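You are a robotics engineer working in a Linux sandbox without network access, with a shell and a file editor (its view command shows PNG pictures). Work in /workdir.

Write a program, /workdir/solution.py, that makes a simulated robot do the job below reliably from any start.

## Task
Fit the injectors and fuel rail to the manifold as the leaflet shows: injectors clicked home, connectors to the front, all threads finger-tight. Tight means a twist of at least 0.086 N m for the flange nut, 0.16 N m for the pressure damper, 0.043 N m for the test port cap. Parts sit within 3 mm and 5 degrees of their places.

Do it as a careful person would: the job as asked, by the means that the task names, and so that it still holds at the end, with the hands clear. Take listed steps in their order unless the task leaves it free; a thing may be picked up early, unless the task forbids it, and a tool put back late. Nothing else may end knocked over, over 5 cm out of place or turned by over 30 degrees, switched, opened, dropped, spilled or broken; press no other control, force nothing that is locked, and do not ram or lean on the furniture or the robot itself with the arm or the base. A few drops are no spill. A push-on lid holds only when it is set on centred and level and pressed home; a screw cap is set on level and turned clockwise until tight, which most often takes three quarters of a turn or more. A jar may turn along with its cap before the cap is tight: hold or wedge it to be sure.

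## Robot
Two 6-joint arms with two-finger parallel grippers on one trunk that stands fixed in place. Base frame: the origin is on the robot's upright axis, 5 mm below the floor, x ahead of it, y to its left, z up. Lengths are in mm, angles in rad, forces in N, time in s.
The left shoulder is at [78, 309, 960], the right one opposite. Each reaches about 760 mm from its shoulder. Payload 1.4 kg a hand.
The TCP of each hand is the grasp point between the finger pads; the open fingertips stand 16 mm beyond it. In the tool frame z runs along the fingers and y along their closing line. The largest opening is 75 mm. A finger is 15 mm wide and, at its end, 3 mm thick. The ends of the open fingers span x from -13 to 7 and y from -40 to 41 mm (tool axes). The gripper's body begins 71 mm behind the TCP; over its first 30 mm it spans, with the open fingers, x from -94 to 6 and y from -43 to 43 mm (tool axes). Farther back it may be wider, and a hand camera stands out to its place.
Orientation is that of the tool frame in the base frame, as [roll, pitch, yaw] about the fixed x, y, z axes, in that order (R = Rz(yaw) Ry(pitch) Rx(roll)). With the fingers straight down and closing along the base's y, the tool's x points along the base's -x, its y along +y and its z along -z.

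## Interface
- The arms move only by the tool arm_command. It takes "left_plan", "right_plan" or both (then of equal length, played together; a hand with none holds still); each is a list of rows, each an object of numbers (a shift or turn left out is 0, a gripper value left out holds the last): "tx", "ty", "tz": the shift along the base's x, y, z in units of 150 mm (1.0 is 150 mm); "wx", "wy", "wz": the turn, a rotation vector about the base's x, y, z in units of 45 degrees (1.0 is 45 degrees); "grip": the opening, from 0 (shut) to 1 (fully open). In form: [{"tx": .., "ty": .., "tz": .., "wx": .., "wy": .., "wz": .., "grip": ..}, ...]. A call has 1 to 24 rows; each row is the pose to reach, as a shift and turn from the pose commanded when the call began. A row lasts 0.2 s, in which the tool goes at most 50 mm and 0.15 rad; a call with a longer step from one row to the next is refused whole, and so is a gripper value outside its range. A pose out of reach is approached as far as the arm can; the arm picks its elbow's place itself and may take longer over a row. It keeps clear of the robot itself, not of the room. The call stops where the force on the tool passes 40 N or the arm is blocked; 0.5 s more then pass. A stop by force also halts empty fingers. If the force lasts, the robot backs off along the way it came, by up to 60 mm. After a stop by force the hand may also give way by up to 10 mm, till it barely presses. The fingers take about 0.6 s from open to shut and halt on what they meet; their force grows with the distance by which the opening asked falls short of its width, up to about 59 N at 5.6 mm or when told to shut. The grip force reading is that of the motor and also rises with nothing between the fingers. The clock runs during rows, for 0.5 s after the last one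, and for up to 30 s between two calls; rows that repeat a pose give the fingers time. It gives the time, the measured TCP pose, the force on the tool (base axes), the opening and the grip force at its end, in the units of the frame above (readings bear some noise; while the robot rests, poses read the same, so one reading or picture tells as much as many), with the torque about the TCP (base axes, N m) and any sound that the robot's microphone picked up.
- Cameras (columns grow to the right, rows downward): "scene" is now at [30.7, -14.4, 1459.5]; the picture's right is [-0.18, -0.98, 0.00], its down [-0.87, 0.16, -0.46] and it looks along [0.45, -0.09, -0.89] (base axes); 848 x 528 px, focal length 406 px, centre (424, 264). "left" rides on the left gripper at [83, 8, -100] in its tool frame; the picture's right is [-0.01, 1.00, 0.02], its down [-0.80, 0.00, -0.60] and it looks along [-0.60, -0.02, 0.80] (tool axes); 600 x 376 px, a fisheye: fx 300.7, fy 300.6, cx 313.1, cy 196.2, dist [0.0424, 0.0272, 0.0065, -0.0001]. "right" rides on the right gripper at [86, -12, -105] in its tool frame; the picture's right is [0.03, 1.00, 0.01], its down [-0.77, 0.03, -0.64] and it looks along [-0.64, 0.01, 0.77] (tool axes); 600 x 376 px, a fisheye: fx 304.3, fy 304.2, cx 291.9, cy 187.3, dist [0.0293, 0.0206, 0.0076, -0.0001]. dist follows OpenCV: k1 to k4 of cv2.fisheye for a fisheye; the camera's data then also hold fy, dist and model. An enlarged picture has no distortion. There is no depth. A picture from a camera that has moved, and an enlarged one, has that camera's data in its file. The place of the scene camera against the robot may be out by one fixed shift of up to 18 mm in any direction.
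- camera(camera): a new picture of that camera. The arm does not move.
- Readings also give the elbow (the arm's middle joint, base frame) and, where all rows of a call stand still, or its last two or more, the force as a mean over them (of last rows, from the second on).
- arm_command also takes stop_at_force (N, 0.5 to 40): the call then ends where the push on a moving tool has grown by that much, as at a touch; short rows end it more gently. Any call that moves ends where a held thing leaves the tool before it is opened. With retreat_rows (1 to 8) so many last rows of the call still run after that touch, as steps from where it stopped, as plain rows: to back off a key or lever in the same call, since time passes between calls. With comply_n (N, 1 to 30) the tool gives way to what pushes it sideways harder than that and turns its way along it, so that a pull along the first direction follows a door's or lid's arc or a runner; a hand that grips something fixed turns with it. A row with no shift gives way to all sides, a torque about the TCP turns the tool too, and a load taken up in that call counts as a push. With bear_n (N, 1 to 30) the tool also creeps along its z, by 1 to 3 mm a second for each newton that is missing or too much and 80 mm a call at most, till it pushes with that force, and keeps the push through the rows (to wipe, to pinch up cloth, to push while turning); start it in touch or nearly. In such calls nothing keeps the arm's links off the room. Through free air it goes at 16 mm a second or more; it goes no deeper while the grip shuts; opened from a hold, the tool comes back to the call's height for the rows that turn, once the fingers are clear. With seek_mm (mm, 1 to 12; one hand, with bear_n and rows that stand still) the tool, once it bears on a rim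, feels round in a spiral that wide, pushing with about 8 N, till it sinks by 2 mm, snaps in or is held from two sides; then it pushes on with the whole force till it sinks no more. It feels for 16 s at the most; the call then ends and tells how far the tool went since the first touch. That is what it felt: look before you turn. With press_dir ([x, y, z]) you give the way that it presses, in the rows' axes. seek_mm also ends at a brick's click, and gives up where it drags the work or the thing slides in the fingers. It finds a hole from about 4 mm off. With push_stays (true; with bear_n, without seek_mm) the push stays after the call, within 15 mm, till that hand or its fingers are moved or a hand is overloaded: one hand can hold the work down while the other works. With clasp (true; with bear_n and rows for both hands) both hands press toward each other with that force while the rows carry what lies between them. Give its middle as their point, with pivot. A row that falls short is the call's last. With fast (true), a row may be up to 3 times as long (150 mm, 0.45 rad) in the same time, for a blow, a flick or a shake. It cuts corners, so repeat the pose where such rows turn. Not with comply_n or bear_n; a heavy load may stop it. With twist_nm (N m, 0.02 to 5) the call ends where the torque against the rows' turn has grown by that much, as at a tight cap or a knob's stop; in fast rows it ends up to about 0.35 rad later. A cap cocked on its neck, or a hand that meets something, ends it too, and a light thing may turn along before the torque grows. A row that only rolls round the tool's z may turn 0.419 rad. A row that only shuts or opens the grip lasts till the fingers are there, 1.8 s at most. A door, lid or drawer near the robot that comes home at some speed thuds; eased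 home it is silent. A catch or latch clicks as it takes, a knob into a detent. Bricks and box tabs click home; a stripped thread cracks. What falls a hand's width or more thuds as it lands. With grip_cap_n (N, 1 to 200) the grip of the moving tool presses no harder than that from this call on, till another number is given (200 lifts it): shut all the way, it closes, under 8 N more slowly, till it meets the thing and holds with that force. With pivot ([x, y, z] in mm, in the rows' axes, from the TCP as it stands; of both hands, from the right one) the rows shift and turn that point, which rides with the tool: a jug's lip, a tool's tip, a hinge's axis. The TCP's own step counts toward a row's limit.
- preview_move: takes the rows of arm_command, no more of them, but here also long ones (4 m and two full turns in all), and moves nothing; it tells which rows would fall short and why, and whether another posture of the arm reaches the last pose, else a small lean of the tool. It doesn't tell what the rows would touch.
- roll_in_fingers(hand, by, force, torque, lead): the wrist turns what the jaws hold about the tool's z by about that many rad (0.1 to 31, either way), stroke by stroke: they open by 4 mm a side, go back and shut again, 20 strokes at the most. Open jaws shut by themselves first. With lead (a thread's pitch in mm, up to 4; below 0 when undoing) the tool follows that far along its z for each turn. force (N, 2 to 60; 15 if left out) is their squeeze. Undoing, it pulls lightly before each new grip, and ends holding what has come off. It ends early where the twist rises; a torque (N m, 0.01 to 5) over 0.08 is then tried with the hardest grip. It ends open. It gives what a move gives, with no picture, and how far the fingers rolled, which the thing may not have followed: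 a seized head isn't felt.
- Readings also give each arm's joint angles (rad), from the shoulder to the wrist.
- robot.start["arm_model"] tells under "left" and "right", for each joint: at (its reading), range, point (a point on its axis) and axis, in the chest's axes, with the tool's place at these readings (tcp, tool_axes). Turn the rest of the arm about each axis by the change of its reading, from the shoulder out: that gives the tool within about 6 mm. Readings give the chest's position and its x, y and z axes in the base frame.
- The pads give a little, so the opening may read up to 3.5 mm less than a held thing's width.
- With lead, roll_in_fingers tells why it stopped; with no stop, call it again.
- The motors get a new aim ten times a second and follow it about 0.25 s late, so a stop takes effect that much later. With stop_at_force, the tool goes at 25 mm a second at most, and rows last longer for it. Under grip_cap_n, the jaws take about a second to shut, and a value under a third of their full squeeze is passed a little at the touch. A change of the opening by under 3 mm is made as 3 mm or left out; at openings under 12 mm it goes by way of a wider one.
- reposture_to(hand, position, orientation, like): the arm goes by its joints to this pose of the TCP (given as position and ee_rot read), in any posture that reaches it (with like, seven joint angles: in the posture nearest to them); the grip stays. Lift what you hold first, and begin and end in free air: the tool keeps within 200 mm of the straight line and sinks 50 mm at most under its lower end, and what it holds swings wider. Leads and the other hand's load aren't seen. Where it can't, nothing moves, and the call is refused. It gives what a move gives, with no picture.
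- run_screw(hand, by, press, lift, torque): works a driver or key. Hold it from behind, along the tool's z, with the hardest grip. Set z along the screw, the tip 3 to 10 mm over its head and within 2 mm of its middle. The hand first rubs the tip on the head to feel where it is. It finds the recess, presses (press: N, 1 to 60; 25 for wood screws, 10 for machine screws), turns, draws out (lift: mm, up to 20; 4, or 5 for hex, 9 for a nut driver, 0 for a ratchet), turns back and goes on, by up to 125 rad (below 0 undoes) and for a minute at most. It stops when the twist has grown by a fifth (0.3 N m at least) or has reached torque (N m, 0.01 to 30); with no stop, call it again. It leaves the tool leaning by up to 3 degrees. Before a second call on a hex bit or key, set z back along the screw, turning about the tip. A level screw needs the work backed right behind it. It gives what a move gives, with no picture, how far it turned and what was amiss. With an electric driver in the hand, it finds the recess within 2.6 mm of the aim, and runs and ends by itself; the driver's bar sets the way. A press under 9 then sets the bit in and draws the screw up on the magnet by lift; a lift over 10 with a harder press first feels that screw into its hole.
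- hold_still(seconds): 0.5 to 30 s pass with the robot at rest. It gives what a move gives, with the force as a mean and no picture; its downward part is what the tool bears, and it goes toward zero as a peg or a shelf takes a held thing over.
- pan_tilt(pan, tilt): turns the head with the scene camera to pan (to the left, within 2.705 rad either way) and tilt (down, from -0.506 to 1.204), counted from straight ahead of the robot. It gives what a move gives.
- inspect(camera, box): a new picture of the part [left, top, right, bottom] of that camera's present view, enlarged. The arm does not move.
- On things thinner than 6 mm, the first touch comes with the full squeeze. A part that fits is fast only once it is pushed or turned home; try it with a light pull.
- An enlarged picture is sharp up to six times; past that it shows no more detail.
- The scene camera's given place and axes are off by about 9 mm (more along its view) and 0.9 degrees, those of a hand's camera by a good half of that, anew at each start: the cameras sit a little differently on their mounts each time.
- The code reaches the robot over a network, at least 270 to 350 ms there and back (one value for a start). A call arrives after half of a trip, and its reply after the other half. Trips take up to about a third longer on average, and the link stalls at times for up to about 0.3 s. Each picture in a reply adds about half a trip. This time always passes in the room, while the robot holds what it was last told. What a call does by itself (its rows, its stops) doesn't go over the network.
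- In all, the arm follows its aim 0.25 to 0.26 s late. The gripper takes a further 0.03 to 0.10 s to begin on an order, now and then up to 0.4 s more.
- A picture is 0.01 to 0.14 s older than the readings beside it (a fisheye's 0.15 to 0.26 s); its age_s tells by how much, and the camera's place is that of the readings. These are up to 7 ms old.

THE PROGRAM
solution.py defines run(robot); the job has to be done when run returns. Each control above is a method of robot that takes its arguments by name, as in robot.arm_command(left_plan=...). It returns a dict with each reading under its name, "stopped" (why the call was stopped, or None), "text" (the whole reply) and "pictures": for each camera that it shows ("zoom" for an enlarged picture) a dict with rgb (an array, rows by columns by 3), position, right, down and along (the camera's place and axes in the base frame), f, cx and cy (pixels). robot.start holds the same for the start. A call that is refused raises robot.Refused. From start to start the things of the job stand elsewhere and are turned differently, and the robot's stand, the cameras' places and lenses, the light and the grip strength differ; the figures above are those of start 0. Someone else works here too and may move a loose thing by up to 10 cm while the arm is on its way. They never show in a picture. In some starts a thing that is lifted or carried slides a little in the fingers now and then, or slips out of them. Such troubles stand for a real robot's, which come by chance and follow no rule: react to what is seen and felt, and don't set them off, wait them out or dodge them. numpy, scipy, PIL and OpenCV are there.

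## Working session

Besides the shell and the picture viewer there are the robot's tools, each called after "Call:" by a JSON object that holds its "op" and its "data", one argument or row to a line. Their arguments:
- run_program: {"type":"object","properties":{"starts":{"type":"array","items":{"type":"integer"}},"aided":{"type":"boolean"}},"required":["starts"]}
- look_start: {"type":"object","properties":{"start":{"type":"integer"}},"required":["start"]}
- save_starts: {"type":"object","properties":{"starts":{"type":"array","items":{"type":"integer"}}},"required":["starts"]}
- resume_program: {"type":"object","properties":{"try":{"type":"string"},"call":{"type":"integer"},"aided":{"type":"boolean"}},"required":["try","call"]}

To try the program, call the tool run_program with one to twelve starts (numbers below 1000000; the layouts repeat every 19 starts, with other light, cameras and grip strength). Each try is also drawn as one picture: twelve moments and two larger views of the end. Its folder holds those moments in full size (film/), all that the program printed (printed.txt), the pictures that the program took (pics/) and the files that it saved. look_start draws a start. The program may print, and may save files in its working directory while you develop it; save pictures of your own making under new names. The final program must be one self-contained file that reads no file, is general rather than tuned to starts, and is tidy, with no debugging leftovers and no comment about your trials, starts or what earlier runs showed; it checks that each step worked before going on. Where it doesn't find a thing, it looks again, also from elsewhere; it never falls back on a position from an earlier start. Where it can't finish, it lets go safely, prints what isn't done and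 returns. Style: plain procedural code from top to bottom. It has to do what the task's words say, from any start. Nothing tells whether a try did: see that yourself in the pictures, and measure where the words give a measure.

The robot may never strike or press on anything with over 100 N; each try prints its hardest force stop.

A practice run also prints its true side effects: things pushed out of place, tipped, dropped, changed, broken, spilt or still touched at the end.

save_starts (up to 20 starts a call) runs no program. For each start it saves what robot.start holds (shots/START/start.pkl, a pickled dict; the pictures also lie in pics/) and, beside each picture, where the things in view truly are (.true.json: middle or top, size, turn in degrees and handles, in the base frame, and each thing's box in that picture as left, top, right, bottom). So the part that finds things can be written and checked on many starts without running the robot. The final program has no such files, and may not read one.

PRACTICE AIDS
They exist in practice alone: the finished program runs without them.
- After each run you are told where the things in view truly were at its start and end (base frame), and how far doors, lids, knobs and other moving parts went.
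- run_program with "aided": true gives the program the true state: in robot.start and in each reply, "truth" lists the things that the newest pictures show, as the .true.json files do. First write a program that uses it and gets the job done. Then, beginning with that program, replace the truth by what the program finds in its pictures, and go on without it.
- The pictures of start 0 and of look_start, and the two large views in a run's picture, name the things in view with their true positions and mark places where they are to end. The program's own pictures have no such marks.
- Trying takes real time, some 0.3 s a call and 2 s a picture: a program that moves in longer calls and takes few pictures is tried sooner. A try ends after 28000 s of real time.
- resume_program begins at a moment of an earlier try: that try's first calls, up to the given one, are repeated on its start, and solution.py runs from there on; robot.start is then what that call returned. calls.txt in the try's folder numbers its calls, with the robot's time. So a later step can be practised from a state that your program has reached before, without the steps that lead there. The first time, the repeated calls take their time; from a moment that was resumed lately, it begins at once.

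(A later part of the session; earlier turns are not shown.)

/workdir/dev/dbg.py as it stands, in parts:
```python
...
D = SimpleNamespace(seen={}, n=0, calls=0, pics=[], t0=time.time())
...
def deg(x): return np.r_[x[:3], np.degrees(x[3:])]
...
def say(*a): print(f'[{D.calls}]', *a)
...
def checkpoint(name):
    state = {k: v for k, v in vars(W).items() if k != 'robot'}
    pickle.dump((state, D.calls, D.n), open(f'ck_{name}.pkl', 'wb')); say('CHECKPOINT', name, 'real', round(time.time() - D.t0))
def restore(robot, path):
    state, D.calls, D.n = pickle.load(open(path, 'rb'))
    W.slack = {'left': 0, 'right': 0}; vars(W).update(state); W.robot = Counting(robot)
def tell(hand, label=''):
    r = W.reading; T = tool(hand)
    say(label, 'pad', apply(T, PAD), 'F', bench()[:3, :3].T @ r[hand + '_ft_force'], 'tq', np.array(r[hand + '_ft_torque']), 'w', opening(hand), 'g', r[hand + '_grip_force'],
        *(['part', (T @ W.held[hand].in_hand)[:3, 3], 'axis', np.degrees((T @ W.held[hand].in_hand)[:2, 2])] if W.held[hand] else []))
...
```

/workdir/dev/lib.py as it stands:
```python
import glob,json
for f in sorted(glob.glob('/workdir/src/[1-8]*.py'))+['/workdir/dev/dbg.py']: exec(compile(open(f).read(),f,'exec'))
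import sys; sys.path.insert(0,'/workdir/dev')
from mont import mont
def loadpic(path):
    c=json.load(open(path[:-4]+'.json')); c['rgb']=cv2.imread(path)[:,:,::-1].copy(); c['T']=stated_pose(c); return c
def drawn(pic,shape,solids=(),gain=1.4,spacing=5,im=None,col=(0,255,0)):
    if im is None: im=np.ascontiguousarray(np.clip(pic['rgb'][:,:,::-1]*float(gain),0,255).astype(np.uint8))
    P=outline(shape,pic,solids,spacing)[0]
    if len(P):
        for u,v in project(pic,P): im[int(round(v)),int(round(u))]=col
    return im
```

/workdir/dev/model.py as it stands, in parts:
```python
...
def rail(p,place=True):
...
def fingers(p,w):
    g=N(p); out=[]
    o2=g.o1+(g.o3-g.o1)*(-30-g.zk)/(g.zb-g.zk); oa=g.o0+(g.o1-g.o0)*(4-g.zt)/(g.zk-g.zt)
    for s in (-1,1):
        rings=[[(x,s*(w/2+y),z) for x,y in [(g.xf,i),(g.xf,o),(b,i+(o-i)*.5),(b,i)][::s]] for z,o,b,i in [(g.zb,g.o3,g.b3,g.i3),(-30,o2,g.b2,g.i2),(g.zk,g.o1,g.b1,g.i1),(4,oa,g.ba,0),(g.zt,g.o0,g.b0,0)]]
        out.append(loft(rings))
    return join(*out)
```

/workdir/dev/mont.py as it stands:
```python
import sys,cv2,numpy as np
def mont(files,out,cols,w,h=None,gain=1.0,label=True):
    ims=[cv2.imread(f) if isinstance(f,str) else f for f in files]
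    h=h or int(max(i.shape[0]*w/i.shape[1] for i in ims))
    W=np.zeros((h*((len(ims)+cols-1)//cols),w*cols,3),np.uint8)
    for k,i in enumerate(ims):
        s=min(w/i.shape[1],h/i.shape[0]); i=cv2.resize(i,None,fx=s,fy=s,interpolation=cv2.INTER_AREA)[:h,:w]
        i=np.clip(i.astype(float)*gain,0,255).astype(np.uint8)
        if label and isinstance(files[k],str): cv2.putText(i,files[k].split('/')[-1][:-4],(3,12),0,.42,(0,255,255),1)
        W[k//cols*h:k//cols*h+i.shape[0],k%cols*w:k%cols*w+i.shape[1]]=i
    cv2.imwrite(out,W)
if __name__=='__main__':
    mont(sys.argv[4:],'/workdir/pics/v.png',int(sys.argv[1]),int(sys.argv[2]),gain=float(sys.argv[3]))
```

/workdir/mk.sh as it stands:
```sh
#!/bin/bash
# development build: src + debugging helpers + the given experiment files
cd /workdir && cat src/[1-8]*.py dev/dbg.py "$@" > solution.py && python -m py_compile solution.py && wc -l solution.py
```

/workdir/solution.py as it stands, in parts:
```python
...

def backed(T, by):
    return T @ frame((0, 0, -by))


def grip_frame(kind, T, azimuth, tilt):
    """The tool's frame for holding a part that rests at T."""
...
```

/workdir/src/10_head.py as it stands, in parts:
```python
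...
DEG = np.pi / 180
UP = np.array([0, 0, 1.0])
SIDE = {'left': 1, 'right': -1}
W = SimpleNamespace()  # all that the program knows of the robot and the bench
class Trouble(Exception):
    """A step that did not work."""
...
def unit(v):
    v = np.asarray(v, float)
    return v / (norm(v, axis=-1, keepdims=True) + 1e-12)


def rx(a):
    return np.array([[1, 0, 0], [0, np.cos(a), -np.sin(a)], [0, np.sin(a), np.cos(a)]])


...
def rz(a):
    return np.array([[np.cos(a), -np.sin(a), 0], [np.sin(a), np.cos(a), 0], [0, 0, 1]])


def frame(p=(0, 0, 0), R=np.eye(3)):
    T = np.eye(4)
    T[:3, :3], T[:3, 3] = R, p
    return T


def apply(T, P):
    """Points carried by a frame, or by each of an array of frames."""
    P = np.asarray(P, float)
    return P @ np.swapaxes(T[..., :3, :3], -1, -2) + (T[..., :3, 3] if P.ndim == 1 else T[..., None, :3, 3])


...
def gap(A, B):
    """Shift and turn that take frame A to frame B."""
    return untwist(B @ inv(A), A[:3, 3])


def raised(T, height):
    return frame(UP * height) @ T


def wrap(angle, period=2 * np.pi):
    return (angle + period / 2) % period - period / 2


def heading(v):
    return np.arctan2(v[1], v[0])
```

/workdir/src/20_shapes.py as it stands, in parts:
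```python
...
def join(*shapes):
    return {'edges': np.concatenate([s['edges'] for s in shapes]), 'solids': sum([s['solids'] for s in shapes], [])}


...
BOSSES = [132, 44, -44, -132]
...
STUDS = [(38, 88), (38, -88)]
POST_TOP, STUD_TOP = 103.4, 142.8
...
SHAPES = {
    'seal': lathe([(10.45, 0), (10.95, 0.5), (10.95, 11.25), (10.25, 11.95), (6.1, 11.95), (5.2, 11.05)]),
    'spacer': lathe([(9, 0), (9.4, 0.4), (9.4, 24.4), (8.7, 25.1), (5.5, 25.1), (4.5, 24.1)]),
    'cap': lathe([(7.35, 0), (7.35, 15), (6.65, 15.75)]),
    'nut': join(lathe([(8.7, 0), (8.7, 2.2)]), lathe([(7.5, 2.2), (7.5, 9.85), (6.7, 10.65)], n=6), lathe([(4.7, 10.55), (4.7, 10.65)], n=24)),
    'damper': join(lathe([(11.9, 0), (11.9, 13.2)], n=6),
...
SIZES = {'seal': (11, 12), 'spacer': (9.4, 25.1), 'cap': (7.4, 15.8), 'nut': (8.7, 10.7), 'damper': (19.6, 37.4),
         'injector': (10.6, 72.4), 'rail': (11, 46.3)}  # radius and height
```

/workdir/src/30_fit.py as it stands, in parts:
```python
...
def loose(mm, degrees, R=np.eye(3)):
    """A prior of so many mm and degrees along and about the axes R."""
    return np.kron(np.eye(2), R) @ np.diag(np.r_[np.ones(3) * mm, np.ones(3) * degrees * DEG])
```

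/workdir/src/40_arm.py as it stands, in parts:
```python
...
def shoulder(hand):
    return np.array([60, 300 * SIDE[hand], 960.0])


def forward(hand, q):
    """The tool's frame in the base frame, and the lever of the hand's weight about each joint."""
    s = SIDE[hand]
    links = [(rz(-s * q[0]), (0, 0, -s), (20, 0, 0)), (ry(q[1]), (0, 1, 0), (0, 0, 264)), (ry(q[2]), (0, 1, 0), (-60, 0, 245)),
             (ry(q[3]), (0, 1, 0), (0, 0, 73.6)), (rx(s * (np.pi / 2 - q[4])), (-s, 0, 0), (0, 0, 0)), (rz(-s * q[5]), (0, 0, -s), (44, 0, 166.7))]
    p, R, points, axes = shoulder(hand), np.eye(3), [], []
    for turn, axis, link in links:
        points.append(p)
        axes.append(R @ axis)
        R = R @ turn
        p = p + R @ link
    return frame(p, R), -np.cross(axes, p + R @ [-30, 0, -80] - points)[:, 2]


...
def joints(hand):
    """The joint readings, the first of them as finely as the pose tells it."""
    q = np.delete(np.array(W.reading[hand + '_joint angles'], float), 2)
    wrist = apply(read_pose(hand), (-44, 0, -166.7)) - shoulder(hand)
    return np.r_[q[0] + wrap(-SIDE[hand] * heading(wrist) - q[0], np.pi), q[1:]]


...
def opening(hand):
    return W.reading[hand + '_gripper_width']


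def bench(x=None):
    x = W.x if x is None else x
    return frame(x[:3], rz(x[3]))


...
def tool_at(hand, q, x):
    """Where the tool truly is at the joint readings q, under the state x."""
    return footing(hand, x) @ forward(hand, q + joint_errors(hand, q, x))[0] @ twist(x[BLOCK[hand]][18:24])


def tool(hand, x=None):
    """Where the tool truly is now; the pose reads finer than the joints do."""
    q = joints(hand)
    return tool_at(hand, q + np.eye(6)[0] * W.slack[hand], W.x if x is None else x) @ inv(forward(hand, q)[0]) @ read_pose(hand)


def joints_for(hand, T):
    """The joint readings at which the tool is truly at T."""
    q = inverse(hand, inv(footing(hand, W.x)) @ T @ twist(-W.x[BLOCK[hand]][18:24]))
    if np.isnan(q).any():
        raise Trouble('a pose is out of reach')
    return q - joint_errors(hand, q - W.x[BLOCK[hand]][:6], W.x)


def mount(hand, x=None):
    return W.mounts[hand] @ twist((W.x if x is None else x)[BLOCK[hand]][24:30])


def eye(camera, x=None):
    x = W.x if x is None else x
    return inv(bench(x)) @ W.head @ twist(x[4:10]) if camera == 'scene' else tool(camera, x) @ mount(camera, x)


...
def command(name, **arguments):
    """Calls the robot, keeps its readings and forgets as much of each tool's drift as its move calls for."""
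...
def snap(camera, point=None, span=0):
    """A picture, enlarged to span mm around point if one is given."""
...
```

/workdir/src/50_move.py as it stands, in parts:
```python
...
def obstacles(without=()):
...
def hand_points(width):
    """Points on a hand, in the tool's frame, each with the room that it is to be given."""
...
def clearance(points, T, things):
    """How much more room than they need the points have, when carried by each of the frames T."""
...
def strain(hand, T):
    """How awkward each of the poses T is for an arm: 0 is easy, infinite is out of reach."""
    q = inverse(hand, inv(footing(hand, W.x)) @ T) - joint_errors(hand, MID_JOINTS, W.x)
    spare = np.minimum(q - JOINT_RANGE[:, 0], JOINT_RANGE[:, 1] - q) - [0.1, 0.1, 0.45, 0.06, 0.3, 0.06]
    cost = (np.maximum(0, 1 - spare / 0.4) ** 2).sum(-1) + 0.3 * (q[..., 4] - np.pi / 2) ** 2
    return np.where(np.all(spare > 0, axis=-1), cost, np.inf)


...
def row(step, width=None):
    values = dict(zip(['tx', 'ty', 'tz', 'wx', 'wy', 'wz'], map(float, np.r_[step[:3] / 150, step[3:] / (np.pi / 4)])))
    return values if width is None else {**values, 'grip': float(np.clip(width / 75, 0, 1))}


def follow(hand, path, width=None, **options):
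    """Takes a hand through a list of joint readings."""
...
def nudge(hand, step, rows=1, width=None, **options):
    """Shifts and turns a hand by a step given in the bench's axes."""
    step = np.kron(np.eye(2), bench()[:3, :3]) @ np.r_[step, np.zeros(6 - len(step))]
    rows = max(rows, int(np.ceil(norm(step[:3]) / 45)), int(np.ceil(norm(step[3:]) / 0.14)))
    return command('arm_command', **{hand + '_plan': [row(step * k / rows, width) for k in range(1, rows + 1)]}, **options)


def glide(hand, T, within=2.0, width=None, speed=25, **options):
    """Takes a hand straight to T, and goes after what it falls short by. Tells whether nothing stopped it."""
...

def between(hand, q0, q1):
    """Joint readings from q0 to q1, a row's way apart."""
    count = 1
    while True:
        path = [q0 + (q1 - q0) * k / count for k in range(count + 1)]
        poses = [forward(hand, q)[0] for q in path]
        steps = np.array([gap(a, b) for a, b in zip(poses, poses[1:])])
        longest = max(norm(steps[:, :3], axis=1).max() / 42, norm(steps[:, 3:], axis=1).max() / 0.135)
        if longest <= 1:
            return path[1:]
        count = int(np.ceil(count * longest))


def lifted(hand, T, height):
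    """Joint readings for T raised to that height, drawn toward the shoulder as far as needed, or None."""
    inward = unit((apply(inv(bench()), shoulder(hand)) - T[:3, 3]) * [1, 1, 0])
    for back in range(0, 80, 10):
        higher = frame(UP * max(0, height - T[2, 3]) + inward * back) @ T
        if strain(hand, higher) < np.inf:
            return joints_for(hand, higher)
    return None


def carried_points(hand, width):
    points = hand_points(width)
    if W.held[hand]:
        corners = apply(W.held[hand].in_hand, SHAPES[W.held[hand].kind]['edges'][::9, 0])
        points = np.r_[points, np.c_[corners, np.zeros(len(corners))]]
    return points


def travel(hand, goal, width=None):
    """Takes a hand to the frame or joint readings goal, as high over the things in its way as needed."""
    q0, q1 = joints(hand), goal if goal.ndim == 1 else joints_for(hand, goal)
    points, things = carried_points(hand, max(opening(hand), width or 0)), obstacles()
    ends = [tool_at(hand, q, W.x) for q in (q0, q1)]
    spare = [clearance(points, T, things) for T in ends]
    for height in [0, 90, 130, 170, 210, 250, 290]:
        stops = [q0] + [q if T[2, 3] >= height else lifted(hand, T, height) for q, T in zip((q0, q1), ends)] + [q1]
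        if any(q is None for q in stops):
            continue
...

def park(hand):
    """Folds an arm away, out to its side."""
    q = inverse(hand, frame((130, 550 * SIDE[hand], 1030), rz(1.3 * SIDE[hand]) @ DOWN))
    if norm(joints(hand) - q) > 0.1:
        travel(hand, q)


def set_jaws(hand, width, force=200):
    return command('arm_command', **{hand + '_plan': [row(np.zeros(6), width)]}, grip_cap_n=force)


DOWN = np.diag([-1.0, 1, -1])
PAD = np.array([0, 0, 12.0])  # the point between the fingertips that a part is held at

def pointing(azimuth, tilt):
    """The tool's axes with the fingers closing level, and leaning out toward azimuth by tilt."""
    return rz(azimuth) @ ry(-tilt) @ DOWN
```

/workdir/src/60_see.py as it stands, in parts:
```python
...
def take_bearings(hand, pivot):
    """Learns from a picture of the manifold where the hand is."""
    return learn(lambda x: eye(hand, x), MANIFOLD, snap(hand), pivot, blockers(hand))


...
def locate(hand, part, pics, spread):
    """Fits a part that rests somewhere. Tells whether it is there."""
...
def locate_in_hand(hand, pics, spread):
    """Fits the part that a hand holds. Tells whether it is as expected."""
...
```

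View /workdir/start0/pics/000_scene.png

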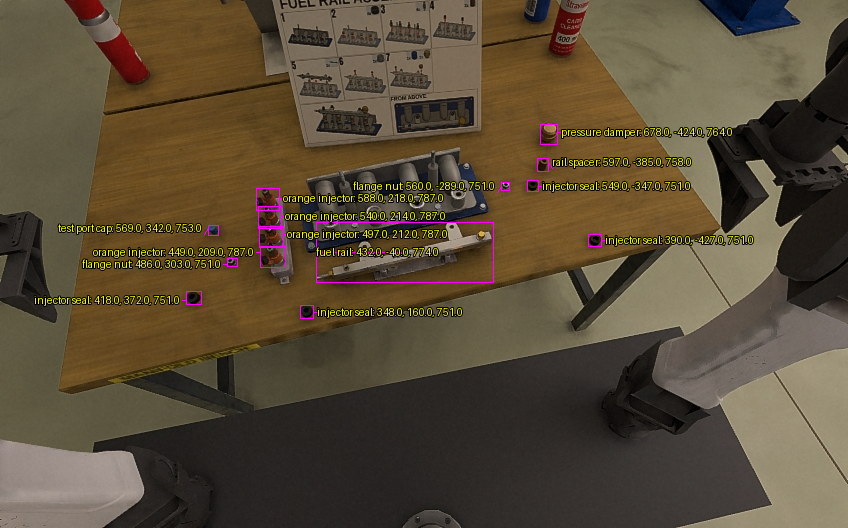

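```bash
cd /workdir && rm -f dev/ba[1-4].pkl && python - <<'E'
import re
s=open('src/10_head.py').read()
s=s.replace('''    T = np.eye(4)
    T[:3, :3], T[:3, 3] = R, p
    return T
''','''    T = np.zeros(np.broadcast_shapes(np.shape(p)[:-1], np.shape(R)[:-2]) + (4, 4))
    T[..., :3, :3], T[..., :3, 3], T[..., 3, 3] = R, p, 1
    return T
''')
s=s.replace('''def wrap(angle''','''def backed(T, by):
    return T @ frame((0, 0, -by))


def wrap(angle''')
open('src/10_head.py','w').write(s)
s=open('src/50_move.py').read()
s=s.replace("PAD = np.array([0, 0, 12.0])","PAD = np.array([2.5, 0, 12])")
open('src/50_move.py','w').write(s)
E
cat > src/70_plan.py <<'E'
# ---------------------------------------------------------------- choosing a grip

AZIMUTHS = np.arange(36) * 10 * DEG
TILTS = np.array([-40, -30, -20, -10, 0, 10, 15, 20, 25, 30, 35, 40, 44, 48, 55, 62]) * DEG
TOOL_AXES = np.array([[pointing(azimuth, tilt) for azimuth in AZIMUTHS] for tilt in TILTS])
# The holds of each kind: the point that is gripped, the opening to come with, and what the hold costs.
HOLDS = {'seal': [((0, 0, 9), 33, 0), ((0, 0, 10), 28, 0.4)],
         'injector': [((0, 0, 60), 27, 0), ((0, 0, 60), 21, 0.3)],
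         'spacer': [((0, 0, 16), 30, 0), ((0, 0, 21), 25, 0.4)],
         'nut': [((0, 0, 8.5), 27, 0), ((0, 0, 8.5), 22, 0.4)],
         'cap': [((0, 0, 10), 26, 0), ((0, 0, 12.5), 21, 0.4)],
         'damper': [((0, 0, 24), 51, 0), ((0, 0, 30), 44, 0.4)],
         'rail': [((0, y, 23), 36, (y / 40) ** 2) for y in range(-50, 51, 10)]}
FORCES = {'seal': 20, 'injector': 200, 'spacer': 30, 'nut': 30, 'cap': 15, 'damper': 40, 'rail': 200}


def grips(kind):
    """The tool's frames in a part's frame, by hold, tilt and azimuth."""
    return np.array([frame(point - TOOL_AXES @ PAD, TOOL_AXES) for point, _, _ in HOLDS[kind]])


def pose_costs(T, width, things, lift):
    """For each hand, the cost of the poses T, which it comes to along its fingers and lifts straight up from."""
    ways = [T, backed(T, 15), backed(T, 40), raised(T, lift)]
    cost = np.array([np.max([strain(hand, way) for way in ways], axis=0) for hand in SIDE])
    for way in ways:
        reached = (cost < np.inf).any(0)
        if reached.any():
            room = clearance(hand_points(width), way[reached], things)
            cost[:, reached] += np.where(room > 0, np.maximum(0, 1 - room / 5) ** 2 / 2, np.inf)
    return cost


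def grip_costs(part, T, lift=30):
    """The costs of holding a part at T, by hand, hold, tilt and azimuth."""
    things, cost = obstacles([part]), []
    allowed = abs(np.cos(AZIMUTHS)) < 0.01 if part.kind == 'rail' else AZIMUTHS >= 0
    for G, (_, width, extra) in zip(grips(part.kind), HOLDS[part.kind]):
        cost.append(np.full((2,) + G.shape[:2], np.inf))
        cost[-1][..., allowed] = pose_costs(T @ G[:, allowed], width, things, lift) + extra + TILTS[:, None] ** 2
    return np.stack(cost, 1)


def best_carry(part, source, target, goal, keyed):
    """The cheapest grip that suits both ends of a carry. Unless it is keyed, the part may arrive turned about its axis."""
    total = source + (target if keyed else target.min(-1, keepdims=True))
    hand, hold, tilt, start = np.unravel_index(total.argmin(), total.shape)
    end = start if keyed else target[hand, hold, tilt].argmin()
    return SimpleNamespace(cost=total.min(), hand=list(SIDE)[hand], grip=grips(part.kind)[hold, tilt, start], width=HOLDS[part.kind][hold][1],
                           goal=goal @ frame(R=rz(AZIMUTHS[end] - AZIMUTHS[start])), tilt=TILTS[tilt], hold=hold)
E
cat > dev/t.py <<'E'
exec(open('/workdir/dev/lib.py').read())
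import time
RAIL=frame((0,0,99.5))
def az(T): return round(np.degrees(heading(-T[:3,0]+T[:3,2]*1e-3)))
for n in range(19):
    restore(SimpleNamespace(start=None),f'data/cal{n}.pkl'); t0=time.time()
    inj=[p for p in W.parts if p.kind=='injector']; rail=[p for p in W.parts if p.kind=='rail'][0]
    for p,y in zip(inj,BOSSES): p.T=frame((0,y,40.3),rz(np.pi))
    for p,s in zip([p for p in W.parts if p.kind=='spacer'],STUDS): p.T=frame((*s,POST_TOP))
    c=best_carry(rail,grip_costs(rail,rail.T,30),grip_costs(rail,RAIL,22),RAIL,True)
    out=f'{n} M={W.x[:2].round()} {np.degrees(W.x[3]):.0f} rail {c.hand[0]} {c.cost:.1f} y={HOLDS["rail"][c.hold][0][1]} t={np.degrees(c.tilt):.0f} az={az(c.grip)} |'
    rail.T=RAIL
    for kind,p in [('nut',(38,88,133.2)),('nut',(38,-88,133.2)),('cap',(0,130,136.6)),('damper',(0,-136,137.4))]:
        part=[q for q in W.parts if q.kind==kind][0]
        cost=grip_costs(part,frame(p),15); ok=cost<np.inf
        span=ok.sum(-1); h,ho,t=np.unravel_index((span-0.01*abs(TILTS)).argmax(),span.shape)
        out+=f' {kind} {"lr"[h]} t={np.degrees(TILTS[t]):.0f} span={span.max()*10} (t0:{span[:,:,4].max()*10});'
    print(out, f'{time.time()-t0:.1f}s')
E
python dev/t.py
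```

```text
0 M=[515. -40.] 4 rail r 1.7 y=0 t=30 az=90 | nut l t=40 span=130 (t0:0); nut r t=55 span=150 (t0:0); cap l t=30 span=150 (t0:0); damper r t=30 span=160 (t0:0); 0.7s
1 M=[ 435. -380.] -45 rail r 0.8 y=0 t=0 az=90 | nut r t=10 span=190 (t0:70); nut r t=0 span=250 (t0:250); cap r t=10 span=180 (t0:60); damper r t=0 span=240 (t0:240); 0.9s
2 M=[ 481. -152.] -7 rail r 1.0 y=0 t=10 az=90 | nut r t=40 span=150 (t0:0); nut r t=10 span=230 (t0:120); cap r t=35 span=150 (t0:0); damper r t=0 span=240 (t0:240); 0.8s
3 M=[453.  55.] 4 rail l 1.0 y=0 t=10 az=-90 | nut l t=10 span=230 (t0:140); nut r t=30 span=150 (t0:0); cap l t=0 span=240 (t0:240); damper r t=10 span=180 (t0:60); 1.0s
4 M=[406.  42.] -1 rail l 0.9 y=0 t=10 az=-90 | nut l t=10 span=240 (t0:170); nut r t=10 span=200 (t0:80); cap l t=0 span=240 (t0:240); damper r t=0 span=240 (t0:240); 1.1s
5 M=[420.   8.] 4 rail l 1.0 y=0 t=15 az=-90 | nut l t=10 span=230 (t0:110); nut r t=10 span=220 (t0:100); cap l t=0 span=240 (t0:240); damper r t=0 span=250 (t0:250); 1.1s
6 M=[ 462. -172.] -3 rail r 0.9 y=0 t=10 az=90 | nut r t=35 span=160 (t0:0); nut r t=10 span=230 (t0:160); cap r t=20 span=160 (t0:20); damper r t=0 span=240 (t0:240); 0.9s
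7 M=[441. -21.] -2 rail r 1.0 y=0 t=15 az=90 | nut l t=20 span=160 (t0:20); nut r t=10 span=210 (t0:80); cap l t=10 span=230 (t0:150); damper r t=0 span=240 (t0:240); 1.0s
8 M=[492. -90.] 3 rail r 1.3 y=0 t=20 az=90 | nut l t=55 span=140 (t0:0); nut r t=30 span=160 (t0:0); cap l t=30 span=140 (t0:0); damper r t=10 span=180 (t0:60); 0.8s
9 M=[ 429. -104.] -7 rail r 0.9 y=0 t=10 az=90 | nut r t=25 span=150 (t0:0); nut r t=0 span=240 (t0:240); cap l t=25 span=170 (t0:30); damper r t=0 span=240 (t0:240); 1.0s
10 M=[495. -26.] 5 rail r 1.4 y=0 t=25 az=90 | nut l t=44 span=150 (t0:0); nut r t=35 span=150 (t0:0); cap l t=15 span=170 (t0:50); damper r t=25 span=170 (t0:40); 0.8s
11 M=[374. 171.] -5 rail l 0.9 y=0 t=0 az=-90 | nut l t=0 span=240 (t0:240); nut l t=0 span=240 (t0:240); cap l t=-10 span=260 (t0:240); damper l t=10 span=230 (t0:180); 1.2s
12 M=[506.  69.] 2 rail l 1.2 y=0 t=20 az=-90 | nut l t=30 span=160 (t0:10); nut r t=62 span=140 (t0:0); cap l t=10 span=230 (t0:130); damper r t=30 span=140 (t0:0); 0.7s
13 M=[427.  85.] 3 rail l 1.0 y=0 t=15 az=-90 | nut l t=10 span=230 (t0:130); nut r t=35 span=160 (t0:0); cap l t=0 span=240 (t0:240); damper r t=10 span=190 (t0:70); 1.0s
14 M=[ 467. -112.] 1 rail r 1.1 y=0 t=15 az=90 | nut r t=40 span=150 (t0:0); nut r t=10 span=180 (t0:70); cap l t=20 span=160 (t0:20); damper r t=10 span=230 (t0:140); 0.9s
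15 M=[381.  -5.] -2 rail l 0.9 y=0 t=10 az=-90 | nut l t=0 span=240 (t0:240); nut r t=10 span=230 (t0:170); cap l t=0 span=240 (t0:240); damper r t=0 span=240 (t0:240); 1.1s
16 M=[492.   3.] 0 rail r 1.6 y=0 t=30 az=90 | nut l t=35 span=140 (t0:0); nut r t=35 span=140 (t0:0); cap l t=20 span=150 (t0:0); damper r t=25 span=150 (t0:0); 0.7s
17 M=[ 371. -341.] -38 rail r 0.9 y=0 t=0 az=90 | nut r t=0 span=240 (t0:240); nut r t=-10 span=250 (t0:240); cap r t=0 span=250 (t0:250); damper r t=0 span=250 (t0:250); 1.0s
18 M=[ 524. -141.] 1 rail r 1.4 y=0 t=-10 az=-90 | nut r t=35 span=120 (t0:0); nut r t=30 span=150 (t0:0); cap l t=48 span=140 (t0:0); damper r t=15 span=160 (t0:30); 0.7s
```

```bash
cd /workdir
cat > dev/sk.py <<'E'


def spin(kind): return {'injector': 12, 'nut': 20, 'damper': 20, 'rail': 1}.get(kind, 0.01)
def middle_of(part, T=None): return apply(part.T if T is None else T, (0, 0, SIZES[part.kind][1] / 2))
def view(hand, part, T=None, margin=50):
    return [snap(hand) if part.kind == 'rail' else snap(hand, middle_of(part, T), margin + SIZES[part.kind][1])]
def pick(part, c, lift=30, lean=0.4):
    hand = c.hand
    travel(hand, backed(part.T @ c.grip, 40), c.width)
    take_bearings(hand, middle_of(part))
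    assert locate(hand, part, view(hand, part), loose([5, 5, 2], [lean, lean, spin(part.kind)]))
    T = part.T @ c.grip
    glide(hand, backed(T, 10), 4); glide(hand, T, 1); say('grasp err', deg(gap(tool(hand), T)))
    assert locate(hand, part, view(hand, part, margin=40), loose(2, [1, 1, spin(part.kind) / 4]))
    set_jaws(hand, 0, FORCES[part.kind]); tell(hand, 'shut')
    part.in_hand = inv(tool(hand)) @ part.T
    R = Rotation.from_rotvec([np.arcsin(-part.in_hand[1, 2]) * np.sign(-part.in_hand[2, 2]), 0, 0]).as_matrix()
    part.in_hand = frame(PAD - R @ PAD, R) @ part.in_hand
    part.in_hand[1, 3] = 0; part.T = None; W.held[hand] = part
    nudge(hand, UP * lift, 3); tell(hand, 'up')
def in_hand_spread(hand, kind, mm, degrees):
    ray = unit(PAD - mount(hand)[:3, 3]); S = loose([mm, .4, mm], degrees)
    if kind == 'seal': S[:3, :3] = (np.eye(3) - 0.9 * np.outer(ray, ray)) @ S[:3, :3]
    return S
def hover(hand, goal, height, keyed=False, rounds=4):
    part = W.held[hand]
    travel(hand, raised(goal @ inv(part.in_hand), height + 10))
    for k in range(rounds):
        take_bearings(hand, goal[:3, 3])
        if k < 2: assert locate_in_hand(hand, view(hand, part, tool(hand) @ part.in_hand, 45), in_hand_spread(hand, part.kind, 1, [.7, 2, max(1, spin(part.kind) / 4)]))
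        now = tool(hand) @ part.in_hand
        want = raised(goal, height) if keyed else frame(goal[:3, 3] + UP * height, Rotation.from_rotvec(np.cross(now[:3, 2], UP)).as_matrix() @ now[:3, :3])
        e = gap(now, want); say('hover err', deg(e))
        if k == rounds - 1 or k and norm(e[:2]) < 0.8 and norm(e[3:]) < (0.4 if part.kind == 'rail' else 1) * DEG: break
        glide(hand, want @ inv(part.in_hand), 0.7)
    tell(hand, 'hover')
def bear(hand, force, rows=6, **k):
    return command('arm_command', **{hand + '_plan': [row(np.zeros(6))] * rows}, bear_n=force, press_dir=[0, 0, -1], **k)
def let_go(hand, goal, width):
    part = W.held[hand]
    part.T = tool(hand) @ part.in_hand; part.T[:3, 3] = goal[:3, 3]; W.held[hand] = None
    set_jaws(hand, width); tell(hand, 'open')
    return part
def check(hand, part, lean=5):
    take_bearings(hand, middle_of(part)); ok = locate(hand, part, view(hand, part), loose([1.5, 1.5, 3], [lean, lean, spin(part.kind) / 2]))
    say('CHECK', part.kind, ok, part.T[:3, 3], 'tilt', np.degrees(part.T[:2, 2]), 'yaw', round(np.degrees(heading(part.T[:3, 0])), 1)); return ok
def kind(k): return [p for p in W.parts if p.kind == k and not p.home]
def choose(k, goal, lift, keyed=False):
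    opts = [(best_carry(part, grip_costs(part, part.T, 30), grip_costs(part, goal, lift), goal, keyed), part) for part in kind(k)]
    c, part = min(opts, key=lambda o: o[0].cost); say('plan', k, part.T[:3, 3], '->', goal[:3, 3], c.hand, 'cost', round(c.cost, 2), 'tilt', round(np.degrees(c.tilt)), 'hold', c.hold)
    assert c.cost < np.inf
    for h in SIDE:
        if h != c.hand: park(h)
    return part, c
def shot(name, cam, point, span):
    pic = snap(cam, np.array(point, float), span); cv2.imwrite(f's_{name}.jpg', np.clip(pic['rgb'][:, :, ::-1] * 1.4, 0, 255).astype(np.uint8)); return pic
E
cat > dev/x5.py <<'E'
def run(robot):
    restore(robot, '/workdir/runs/017_start4/ck_injectors.pkl')
    for p in W.parts: say(p.kind, p.T[:3, 3], p.home)
    for x, y in STUDS[::-1]:
        goal = frame((x, y, POST_TOP))
        part, c = choose('spacer', goal, 50); hand = c.hand
        pick(part, c)
        hover(hand, c.goal, 45)
        bear(hand, 5, 10); tell(hand, 'bear')
        if (tool(hand) @ part.in_hand)[2, 3] > POST_TOP + 3: bear(hand, 6, seek_mm=3); tell(hand, 'seek')
        let_go(hand, goal, c.width)
        glide(hand, raised(c.goal @ c.grip, 22), 5); assert check(hand, part, 2)
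        part.home = True
    checkpoint('spacers')
    goal = frame((0, 0, 99.5))
    part, c = choose('rail', goal, 22, True); hand = c.hand
    pick(part, c, 30)
    checkpoint('railup')
    hover(hand, goal, 20, True, 6)
    shot('hover', 'scene', (0, 0, 110), 260)
    checkpoint('railhover')
    for f in (4, 10, 18):
        bear(hand, f); tell(hand, f'bear {f}'); take_bearings(hand, goal[:3, 3]); locate_in_hand(hand, [snap(hand)], loose(1, 1)); tell(hand, 'seen')
        shot(f'bear{f}', 'scene', (0, 0, 110), 260)
E
./mk.sh dev/sk.py dev/x5.py
```

```text
1022 solution.py
```

Call:
{"op": "resume_program", "data": {
  "try": "017_start4",
  "call": 276,
  "aided": true
}}

```text
start 4: the program crashed; ended at 585 s after 32 calls; force stops 0; side effects: none; picture: runs/023_start4/film.png
truly, at the start (base frame, mm): injector seal middle [435.0, -188.0, 749.0], turned -23.0 degrees; injector seal middle [370.0, -321.0, 749.0], turned 144.0 degrees; injector seal middle [607.0, 305.0, 749.0], turned -89.0 degrees; injector seal middle [453.0, -264.0, 749.0], turned 109.0 degrees; fuel rail middle [331.0, 50.0, 771.0], turned -91.0 degrees; rail spacer middle [620.0, -113.0, 755.0], turned -72.0 degrees; orange injector middle [367.0, 297.0, 785.0], turned -161.0 degrees; orange injector middle [415.0, 297.0, 785.0], turned -173.0 degrees; orange injector middle [458.0, 296.0, 785.0], turned -155.0 degrees; orange injector middle [506.0, 296.0, 785.0], turned -169.0 degrees; flange nut middle [568.0, 496.0, 748.0], turned 116.0 degrees; flange nut middle [360.0, 474.0, 748.0], turned -111.0 degrees; pressure damper middle [566.0, -135.0, 761.0], turned -78.0 degrees; test port cap middle [389.0, 456.0, 751.0], turned -155.0 degrees
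truly, at the end (base frame, mm): injector seal middle [418.0, 88.0, 797.0], turned 9.0 degrees; injector seal middle [415.0, -88.0, 797.0], turned 131.0 degrees; injector seal middle [419.0, 176.0, 797.0], turned -103.0 degrees; injector seal middle [417.0, 0.0, 797.0], turned -27.0 degrees; fuel rail middle [331.0, 50.0, 771.0], turned -91.0 degrees; rail spacer middle [455.0, -44.0, 859.0], turned -71.0 degrees; orange injector middle [409.0, 88.0, 820.0], turned -91.0 degrees; orange injector middle [408.0, 0.0, 820.0], turned -88.0 degrees; orange injector middle [407.0, -88.0, 820.0], turned -92.0 degrees; orange injector middle [410.0, 176.0, 820.0], turned -92.0 degrees; flange nut middle [568.0, 496.0, 748.0], turned 116.0 degrees; flange nut middle [360.0, 474.0, 748.0], turned -111.0 degrees; pressure damper middle [566.0, -135.0, 761.0], turned -78.0 degrees; test port cap middle [389.0, 456.0, 751.0], turned -155.0 degrees; leaflet middle [792.0, 67.0, 875.0], turned -91.0 degrees
.59 -175.67    0.  ] False
[276] cap [-35.69 412.15   0.  ] False
[276] plan spacer [ 205.2  -152.73    0.  ] -> [ 38.  -88.  103.4] right cost 0.51 tilt 25 hold 0
  [280] locate spacer o41 q=0.72 n=344 [-1.53 -2.88 -1.89 -0.06  0.08 -0.  ] [ 203.67 -155.61   -1.89]
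[285] grasp err [ 1.28  0.64  2.38  0.06 -0.1   0.21]
  [286] locate spacer o42 q=0.67 n=334 [ 1.92  1.89  0.45  0.03  0.05 -0.  ] [ 205.59 -153.73   -1.44]
[287] shut pad [ 203.23 -155.74   13.33] F [-5.38 -1.29  1.5 ] tq [-0.02  0.04 -0.01] w 17.9 g 31.2
[288] up pad [ 202.32 -156.02   39.74] F [ 0.1  0.3 -0.9] tq [ 0.01 -0.06 -0.01] w 17.9 g 31.0 part [ 204.96 -154.57   24.96] axis [0.21 0.12]
  [291] held spacer o43 q=0.62 n=328 [-1.03  0.11  1.88  0.   -0.65 -0.1 ] sd [0.21 0.17 0.14]
[291] hover err [ -0.84   1.08 -11.36  -0.14   0.02  -0.  ]
  [297] held spacer o44 q=0.61 n=329 [-0.15  0.1   0.19 -0.09  0.04  0.01] sd [0.21 0.17 0.14]
[297] hover err [-1.25  1.61  1.45 -0.04 -0.17  0.  ]
[301] hover err [ 0.12  0.18  0.58  0.02 -0.12 -0.  ]
[301] hover pad [ 33.8  -90.75 164.02] F [ 1.68  0.93 -0.1 ] tq [ 0.01  0.04 -0.03] w 17.9 g 31.3 part [ 37.88 -88.18 147.82] axis [0.12 0.02]
[302] bear pad [ 33.41 -90.42 134.89] F [1.6  0.03 0.9 ] tq [-0.01  0.   -0.03] w 17.9 g 31.1 part [ 37.54 -87.81 118.71] axis [-0.05 -0.12]
[303]   text: the right tool went since the first touch: [0.4, 0.0, -0.1]
[303] seek pad [ 34.23 -90.31 117.84] F [-1.09 -0.42  5.2 ] tq [0.   0.04 0.03] w 17.9 g 30.8 part [ 38.79 -87.33 101.84] axis [-1.59 -1.46]
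[304] open pad [ 34.72 -89.83 118.99] F [-0.42  0.89 -1.  ] tq [-0.02  0.    0.02] w 29.8 g 0.0
  [308] locate spacer o45 q=0.68 n=340 [ 0.33  0.42  0.23 -1.1   1.24  0.  ] [ 38.33 -87.58 103.63]
[308] CHECK spacer True [ 38.33 -87.58 103.63] tilt [-0.35 -0.36] yaw -70.1
[308] plan spacer [131.82 -74.     0.  ] -> [ 38.   88.  103.4] right cost 2.57 tilt 35 hold 1
Traceback (most recent call last):
  File "solution.py", line 1005, in run
    pick(part, c)
    ~~~~^^^^^^^^^
  File "solution.py", line 951, in pick
    travel(hand, backed(part.T @ c.grip, 40), c.width)
    ~~~~~~^^^^^^^^^^^^^^^^^^^^^^^^^^^^^^^^^^^^^^^^^^^^
  File "solution.py", line 709, in travel
    raise Trouble('no free way for the arm')
<run_path>.Trouble: no free way for the arm
```

```bash
cd /workdir && python - <<'E'
s=open('src/10_head.py').read()
a=s.index('def rx(a)'); b=s.index('def frame(')
s=s[:a]+'''def about(axis, angle):
    """The turn about a coordinate axis by an angle, or by each of an array of angles."""
    i, j = (axis + 1) % 3, (axis + 2) % 3
    R = np.zeros(np.shape(angle) + (3, 3))
    R[..., axis, axis] = 1
    R[..., i, i] = R[..., j, j] = np.cos(angle)
    R[..., j, i] = np.sin(angle)
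    R[..., i, j] = -R[..., j, i]
    return R


def rx(angle):
    return about(0, angle)


def ry(angle):
    return about(1, angle)


def rz(angle):
    return about(2, angle)


'''+s[b:]
open('src/10_head.py','w').write(s)
s=open('src/40_arm.py').read()
s=s.replace('''    s = SIDE[hand]
    links = [(rz(-s * q[0])''','''    s, q = SIDE[hand], np.transpose(q)
    links = [(rz(-s * q[0])''')
s=s.replace('''    return frame(p, R), -np.cross(axes, p + R @ [-30, 0, -80] - points)[:, 2]''','''    weight = p + R @ [-30, 0, -80]
    return frame(p, R), np.stack([-np.cross(axis, weight - point)[..., 2] for axis, point in zip(axes, points)], -1)''')
open('src/40_arm.py','w').write(s)
s=open('src/50_move.py').read()
a=s.index('def between('); b=s.index('def park(')
s=s[:a]+'''def between(hand, q0, q1):
    """Joint readings from q0 to q1, a row's way apart."""
    count = 1
    while True:
        path = np.linspace(q0, q1, count + 1)
        poses = forward(hand, path)[0]
        steps = inv(poses[:-1]) @ poses[1:]
        longest = max(norm(steps[:, :3, 3], axis=1).max() / 42, Rotation.from_matrix(steps[:, :3, :3]).magnitude().max() / 0.135)
        if longest <= 1:
            return list(path[1:])
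        count = int(np.ceil(count * longest))


def carried_points(hand, width):
    points = hand_points(width)
    if W.held[hand]:
        corners = apply(W.held[hand].in_hand, SHAPES[W.held[hand].kind]['edges'][::9, 0])
        points = np.r_[points, np.c_[corners, np.zeros(len(corners))]]
    return points


def ways_up(hand, q, height):
    """Lists of joint readings that take a hand from q up to a height: straight, toward its shoulder, or first back along its fingers."""
    T = tool_at(hand, q, W.x)
    if T[2, 3] >= height:
        yield [q]
    inward = unit((apply(inv(bench()), shoulder(hand)) - T[:3, 3]) * [1, 1, 0])
    for back in (0, 40, 80):
        for nearer in (0, 30, 70):
            stops = [backed(T, back), frame(UP * max(0, height - backed(T, back)[2, 3]) + inward * nearer) @ backed(T, back)]
            if strain(hand, np.array(stops)).max() < np.inf:
                yield [q] + [joints_for(hand, stop) for stop in stops[0 if back else 1:]]


def route(hand, q0, q1, points):
    """Joint readings that take the points on a hand from q0 to q1, over the things in their way."""
    things, ends = obstacles(), tool_at(hand, np.array([q0, q1]), W.x)
    spare = clearance(points, ends, things)

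    def free(stops, margin):
        poses = tool_at(hand, np.concatenate([stops[:1]] + [np.linspace(a, b, 3 * len(between(hand, a, b)) + 1) for a, b in zip(stops, stops[1:])]), W.x)
        needed = np.min(spare - 1 + norm(poses[:, None, :3, 3] - ends[:, :3, 3], axis=2) * margin / 110, axis=1)
        return np.all(clearance(points, poses, things) >= np.minimum(needed, margin))

    for margin in (14, 7, 2):
        for height in (0, 90, 130, 170, 210, 250, 290):
            out, back = (next((way for way in ways_up(hand, q, height) if free(way, margin)), None) for q in (q0, q1))
            if out and back and free([out[-1], back[-1]], margin):
                stops = out + back[::-1]
                return sum([between(hand, a, b) + [b] for a, b in zip(stops, stops[1:])], [])[:-1]
    raise Trouble('no free way for the arm')


def travel(hand, goal, width=None):
    """Takes a hand to the frame or joint readings goal."""
    points = carried_points(hand, max(opening(hand), width or 0))
    if not follow(hand, route(hand, joints(hand), goal if goal.ndim == 1 else joints_for(hand, goal), points), width):
        raise Trouble('the arm was stopped on its way')


'''+s[b:]
open('src/50_move.py','w').write(s)
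s=open('dev/sk.py').read()
s=s.replace("loose([5, 5, 2], [lean","loose([5, 5, 0.7], [lean").replace("loose(2, [1, 1, spin","loose([2, 2, 0.7], [1, 1, spin")
s=s.replace("    travel(hand, backed(part.T @ c.grip, 40), c.width)\n","    if opening(hand) > c.width + 3: set_jaws(hand, c.width)\n    travel(hand, backed(part.T @ c.grip, 40), c.width)\n")
open('dev/sk.py','w').write(s)
s=open('dev/x5.py').read()
s=s.replace("    for p in W.parts: say(p.kind, p.T[:3, 3], p.home)\n","").replace("bear(hand, 5, 10)","bear(hand, 5, 18)")
open('dev/x5.py','w').write(s)
E
./mk.sh dev/sk.py dev/x5.py
```

```text
1042 solution.py
```

Call:
{"op": "resume_program", "data": {
  "try": "017_start4",
  "call": 276,
  "aided": true
}}

```text
start 4: the program crashed; ended at 579 s after 37 calls; force stops 0; side effects: inj spacer0 is still touched; picture: runs/024_start4/film.png
truly, at the start (base frame, mm): injector seal middle [435.0, -188.0, 749.0], turned -23.0 degrees; injector seal middle [370.0, -321.0, 749.0], turned 144.0 degrees; injector seal middle [607.0, 305.0, 749.0], turned -89.0 degrees; injector seal middle [453.0, -264.0, 749.0], turned 109.0 degrees; fuel rail middle [331.0, 50.0, 771.0], turned -91.0 degrees; rail spacer middle [620.0, -113.0, 755.0], turned -72.0 degrees; orange injector middle [367.0, 297.0, 785.0], turned -161.0 degrees; orange injector middle [415.0, 297.0, 785.0], turned -173.0 degrees; orange injector middle [458.0, 296.0, 785.0], turned -155.0 degrees; orange injector middle [506.0, 296.0, 785.0], turned -169.0 degrees; flange nut middle [568.0, 496.0, 748.0], turned 116.0 degrees; flange nut middle [360.0, 474.0, 748.0], turned -111.0 degrees; pressure damper middle [566.0, -135.0, 761.0], turned -78.0 degrees; test port cap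 middle [389.0, 456.0, 751.0], turned -155.0 degrees
truly, at the end (base frame, mm): injector seal middle [418.0, 88.0, 797.0], turned 9.0 degrees; injector seal middle [415.0, -88.0, 797.0], turned 131.0 degrees; injector seal middle [417.0, 0.0, 797.0], turned -27.0 degrees; fuel rail middle [331.0, 50.0, 771.0], turned -91.0 degrees; rail spacer middle [541.0, -35.0, 782.0], turned -7.0 degrees; rail spacer middle [453.0, -45.0, 859.0], turned -70.0 degrees; orange injector middle [409.0, 88.0, 820.0], turned -91.0 degrees; orange injector middle [408.0, 0.0, 820.0], turned -88.0 degrees; orange injector middle [407.0, -88.0, 820.0], turned -92.0 degrees; orange injector middle [410.0, 176.0, 820.0], turned -92.0 degrees; flange nut middle [568.0, 496.0, 748.0], turned 116.0 degrees; flange nut middle [360.0, 474.0, 748.0], turned -111.0 degrees; pressure damper middle [566.0, -135.0, 761.0], turned -78.0 degrees; test port cap middle [389.0, 456.0, 751.0], turned -155.0 degrees; leaflet middle [792.0, 67.0, 875.0], turned -91.0 degrees
] held spacer o43 q=0.63 n=325 [-1.2   0.23  0.95 -0.24 -0.52  0.04] sd [0.21 0.17 0.14]
[289] hover err [-1.98 -1.02 -9.51 -0.71 -0.   -0.  ]
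  [295] held spacer o44 q=0.59 n=328 [-0.27  0.15  0.3  -0.15 -0.04  0.11] sd [0.22 0.18 0.14]
[295] hover err [-1.08  0.64  0.35 -0.07 -0.2  -0.  ]
[298] hover err [ 0.26  0.22 -0.07 -0.01 -0.03 -0.  ]
[298] hover pad [ 33.38 -91.09 164.94] F [ 2.28  1.44 -0.3 ] tq [0.   0.01 0.02] w 17.9 g 31.1 part [ 37.74 -88.22 148.47] axis [ 0.03 -0.01]
[299] bear pad [ 33.36 -91.28 118.19] F [ 0.31 -0.79  9.5 ] tq [0.03 0.13 0.  ] w 17.9 g 31.2 part [ 37.84 -88.36 101.77] axis [-0.36 -0.23]
[300] open pad [ 32.83 -91.64 115.6 ] F [1.28 1.02 1.1 ] tq [0.01 0.01 0.01] w 29.8 g 0.0
  [303] locate spacer o45 q=0.69 n=338 [-0.25 -0.04 -0.24  0.42 -0.29  0.  ] [ 37.75 -88.04 103.16]
[303] CHECK spacer True [ 37.75 -88.04 103.16] tilt [-0.65 -0.64] yaw -70.1
[303] plan spacer [131.82 -74.     0.  ] -> [ 38.   88.  103.4] right cost 2.56 tilt 35 hold 1
  [306] learn q=0.23 n=853 |x|=3.2 [ 1.54  0.45 -2.49  0.08  0.12 -0.16] sd [0.32 0.21 0.28] REJECTED
  [307] locate spacer o46 q=0.64 n=381 [ 7.46  0.43 -0.81  0.16  0.01  0.  ] [139.28 -73.57  -0.81]
[310] grasp err [ 0.26 -0.56  0.65 -0.22  0.33  0.13]
  [311] locate spacer o47 q=0.65 n=436 [ 1.64 -1.5  -0.01  0.1  -0.03  0.  ] [140.91 -75.06  -0.82]
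[312] shut pad [138.05 -73.57  20.28] F [0.58 1.01 0.5 ] tq [-0.02 -0.01 -0.02] w 17.7 g 31.5
[313] up pad [136.75 -73.99  47.81] F [ 0.9  -0.18 -0.8 ] tq [-0.04 -0.04  0.  ] w 17.7 g 31.1 part [137.09 -76.14  26.72] axis [ 0.53 -0.04]
Traceback (most recent call last):
  File "solution.py", line 1026, in run
    hover(hand, c.goal, 45)
    ~~~~~^^^^^^^^^^^^^^^^^^
  File "solution.py", line 990, in hover
    travel(hand, raised(goal @ inv(part.in_hand), height + 10))
    ~~~~~~^^^^^^^^^^^^^^^^^^^^^^^^^^^^^^^^^^^^^^^^^^^^^^^^^^^^^
  File "solution.py", line 728, in travel
    if not follow(hand, route(hand, joints(hand), goal if goal.ndim == 1 else joints_for(hand, goal), points), width):
                        ~~~~~^^^^^^^^^^^^^^^^^^^^^^^^^^^^^^^^^^^^^^^^^^^^^^^^^^^^^^^^^^^^^^^^^^^^^^^^^^^^^^^^
  File "solution.py", line 722, in route
    raise Trouble('no free way for the arm')
<run_path>.Trouble: no free way for the arm
```

```bash
cd /workdir && cat > dev/t.py <<'E'
exec(open('/workdir/dev/lib.py').read()); exec(open('dev/sk.py').read())
restore(SimpleNamespace(start=None),'runs/017_start4/ck_injectors.pkl')
sp=kind('spacer'); part=[p for p in sp if p.T[0,3]<150][0]; part.T[:2,3]=139,-74
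goal=frame((38,88,POST_TOP)); c=best_carry(part, grip_costs(part, part.T, 30), grip_costs(part, goal, 50), goal, False); hand=c.hand
q0=joints_for(hand,raised(part.T@c.grip,27)); q1=joints_for(hand,raised(c.goal@c.grip,55)); part.in_hand=inv(c.grip); part.T=None; W.held[hand]=part
pts=carried_points(hand,18)
print(q0,q1,clearance(pts,tool_at(hand,np.array([q0,q1]),W.x),obstacles()))
for h in (130,170,210,250):
    for q in (q0,q1):
        print(h,[(len(w),clearance(pts,tool_at(hand,np.array(w),W.x),obstacles()).round()) for w in ways_up(hand,q,h)])
print(len(route(hand,q0,q1,pts)))
E
python dev/t.py 2>&1 | tail -14
```

```text
[ 0.42  1.17  0.7   1.    1.06 -1.16] [ 0.84  1.04  0.46  1.05  1.54 -0.02] [16.15 16.32]
130 [(2, array([16., 22.])), (2, array([16., 22.])), (3, array([16., 22., 22.])), (3, array([16., 22., 22.])), (3, array([16., 22., 22.])), (3, array([16., 22., 22.])), (3, array([16., 22., 22.]))]
130 [(1, array([16.])), (3, array([16., 22., 22.])), (3, array([16., 22., 22.])), (3, array([16., 22., 22.])), (3, array([16., 22., 22.])), (3, array([16., 22., 22.])), (3, array([16., 22., 22.]))]
170 [(2, array([16., 22.])), (2, array([16., 22.])), (3, array([16., 22., 22.])), (3, array([16., 22., 22.])), (3, array([16., 22., 22.])), (3, array([16., 22., 22.]))]
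170 [(1, array([16.])), (3, array([16., 22., 22.])), (3, array([16., 22., 22.])), (3, array([16., 22., 22.])), (3, array([16., 22., 22.])), (3, array([16., 22., 22.])), (3, array([16., 22., 22.]))]
210 [(2, array([16., 22.])), (3, array([16., 22., 22.])), (3, array([16., 22., 22.])), (3, array([16., 22., 22.]))]
210 [(3, array([16., 22., 22.])), (3, array([16., 22., 22.])), (3, array([16., 22., 22.])), (3, array([16., 22., 22.])), (3, array([16., 22., 22.])), (3, array([16., 22., 22.]))]
250 [(2, array([16., 22.])), (3, array([16., 22., 22.])), (3, array([16., 22., 22.]))]
250 [(3, array([16., 22., 22.])), (3, array([16., 22., 22.])), (3, array([16., 22., 22.])), (3, array([16., 22., 22.])), (3, array([16., 22., 22.]))]
17
```

```bash
cd /workdir && cat >> dev/dbg.py <<'E'
def run(robot):
    import traceback
    try: main(robot)
    except Exception as e: say('FAILED', repr(e), [f'{f.name}:{f.lineno}' for f in traceback.extract_tb(e.__traceback__)][1:])
    checkpoint('end')
    open('log.txt', 'w').write(''.join(D.log))
D.log = []
import builtins
def print(*a, **k):
    if os.environ.get('OFFLINE'): return builtins.print(*a, **k)
    line = ' '.join(map(str, a)); D.log.append(line + '\n'); open('log.txt', 'w').write(''.join(D.log))
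    if 'FAILED' in line or 'RESULT' in line: builtins.print(line)
E
sed -i '1i import os; os.environ["OFFLINE"]="1"' dev/lib.py && sed -i 's/^def run(robot)/def main(robot)/' dev/x5.py && ./mk.sh dev/sk.py dev/x5.py
```

```text
1054 solution.py
```

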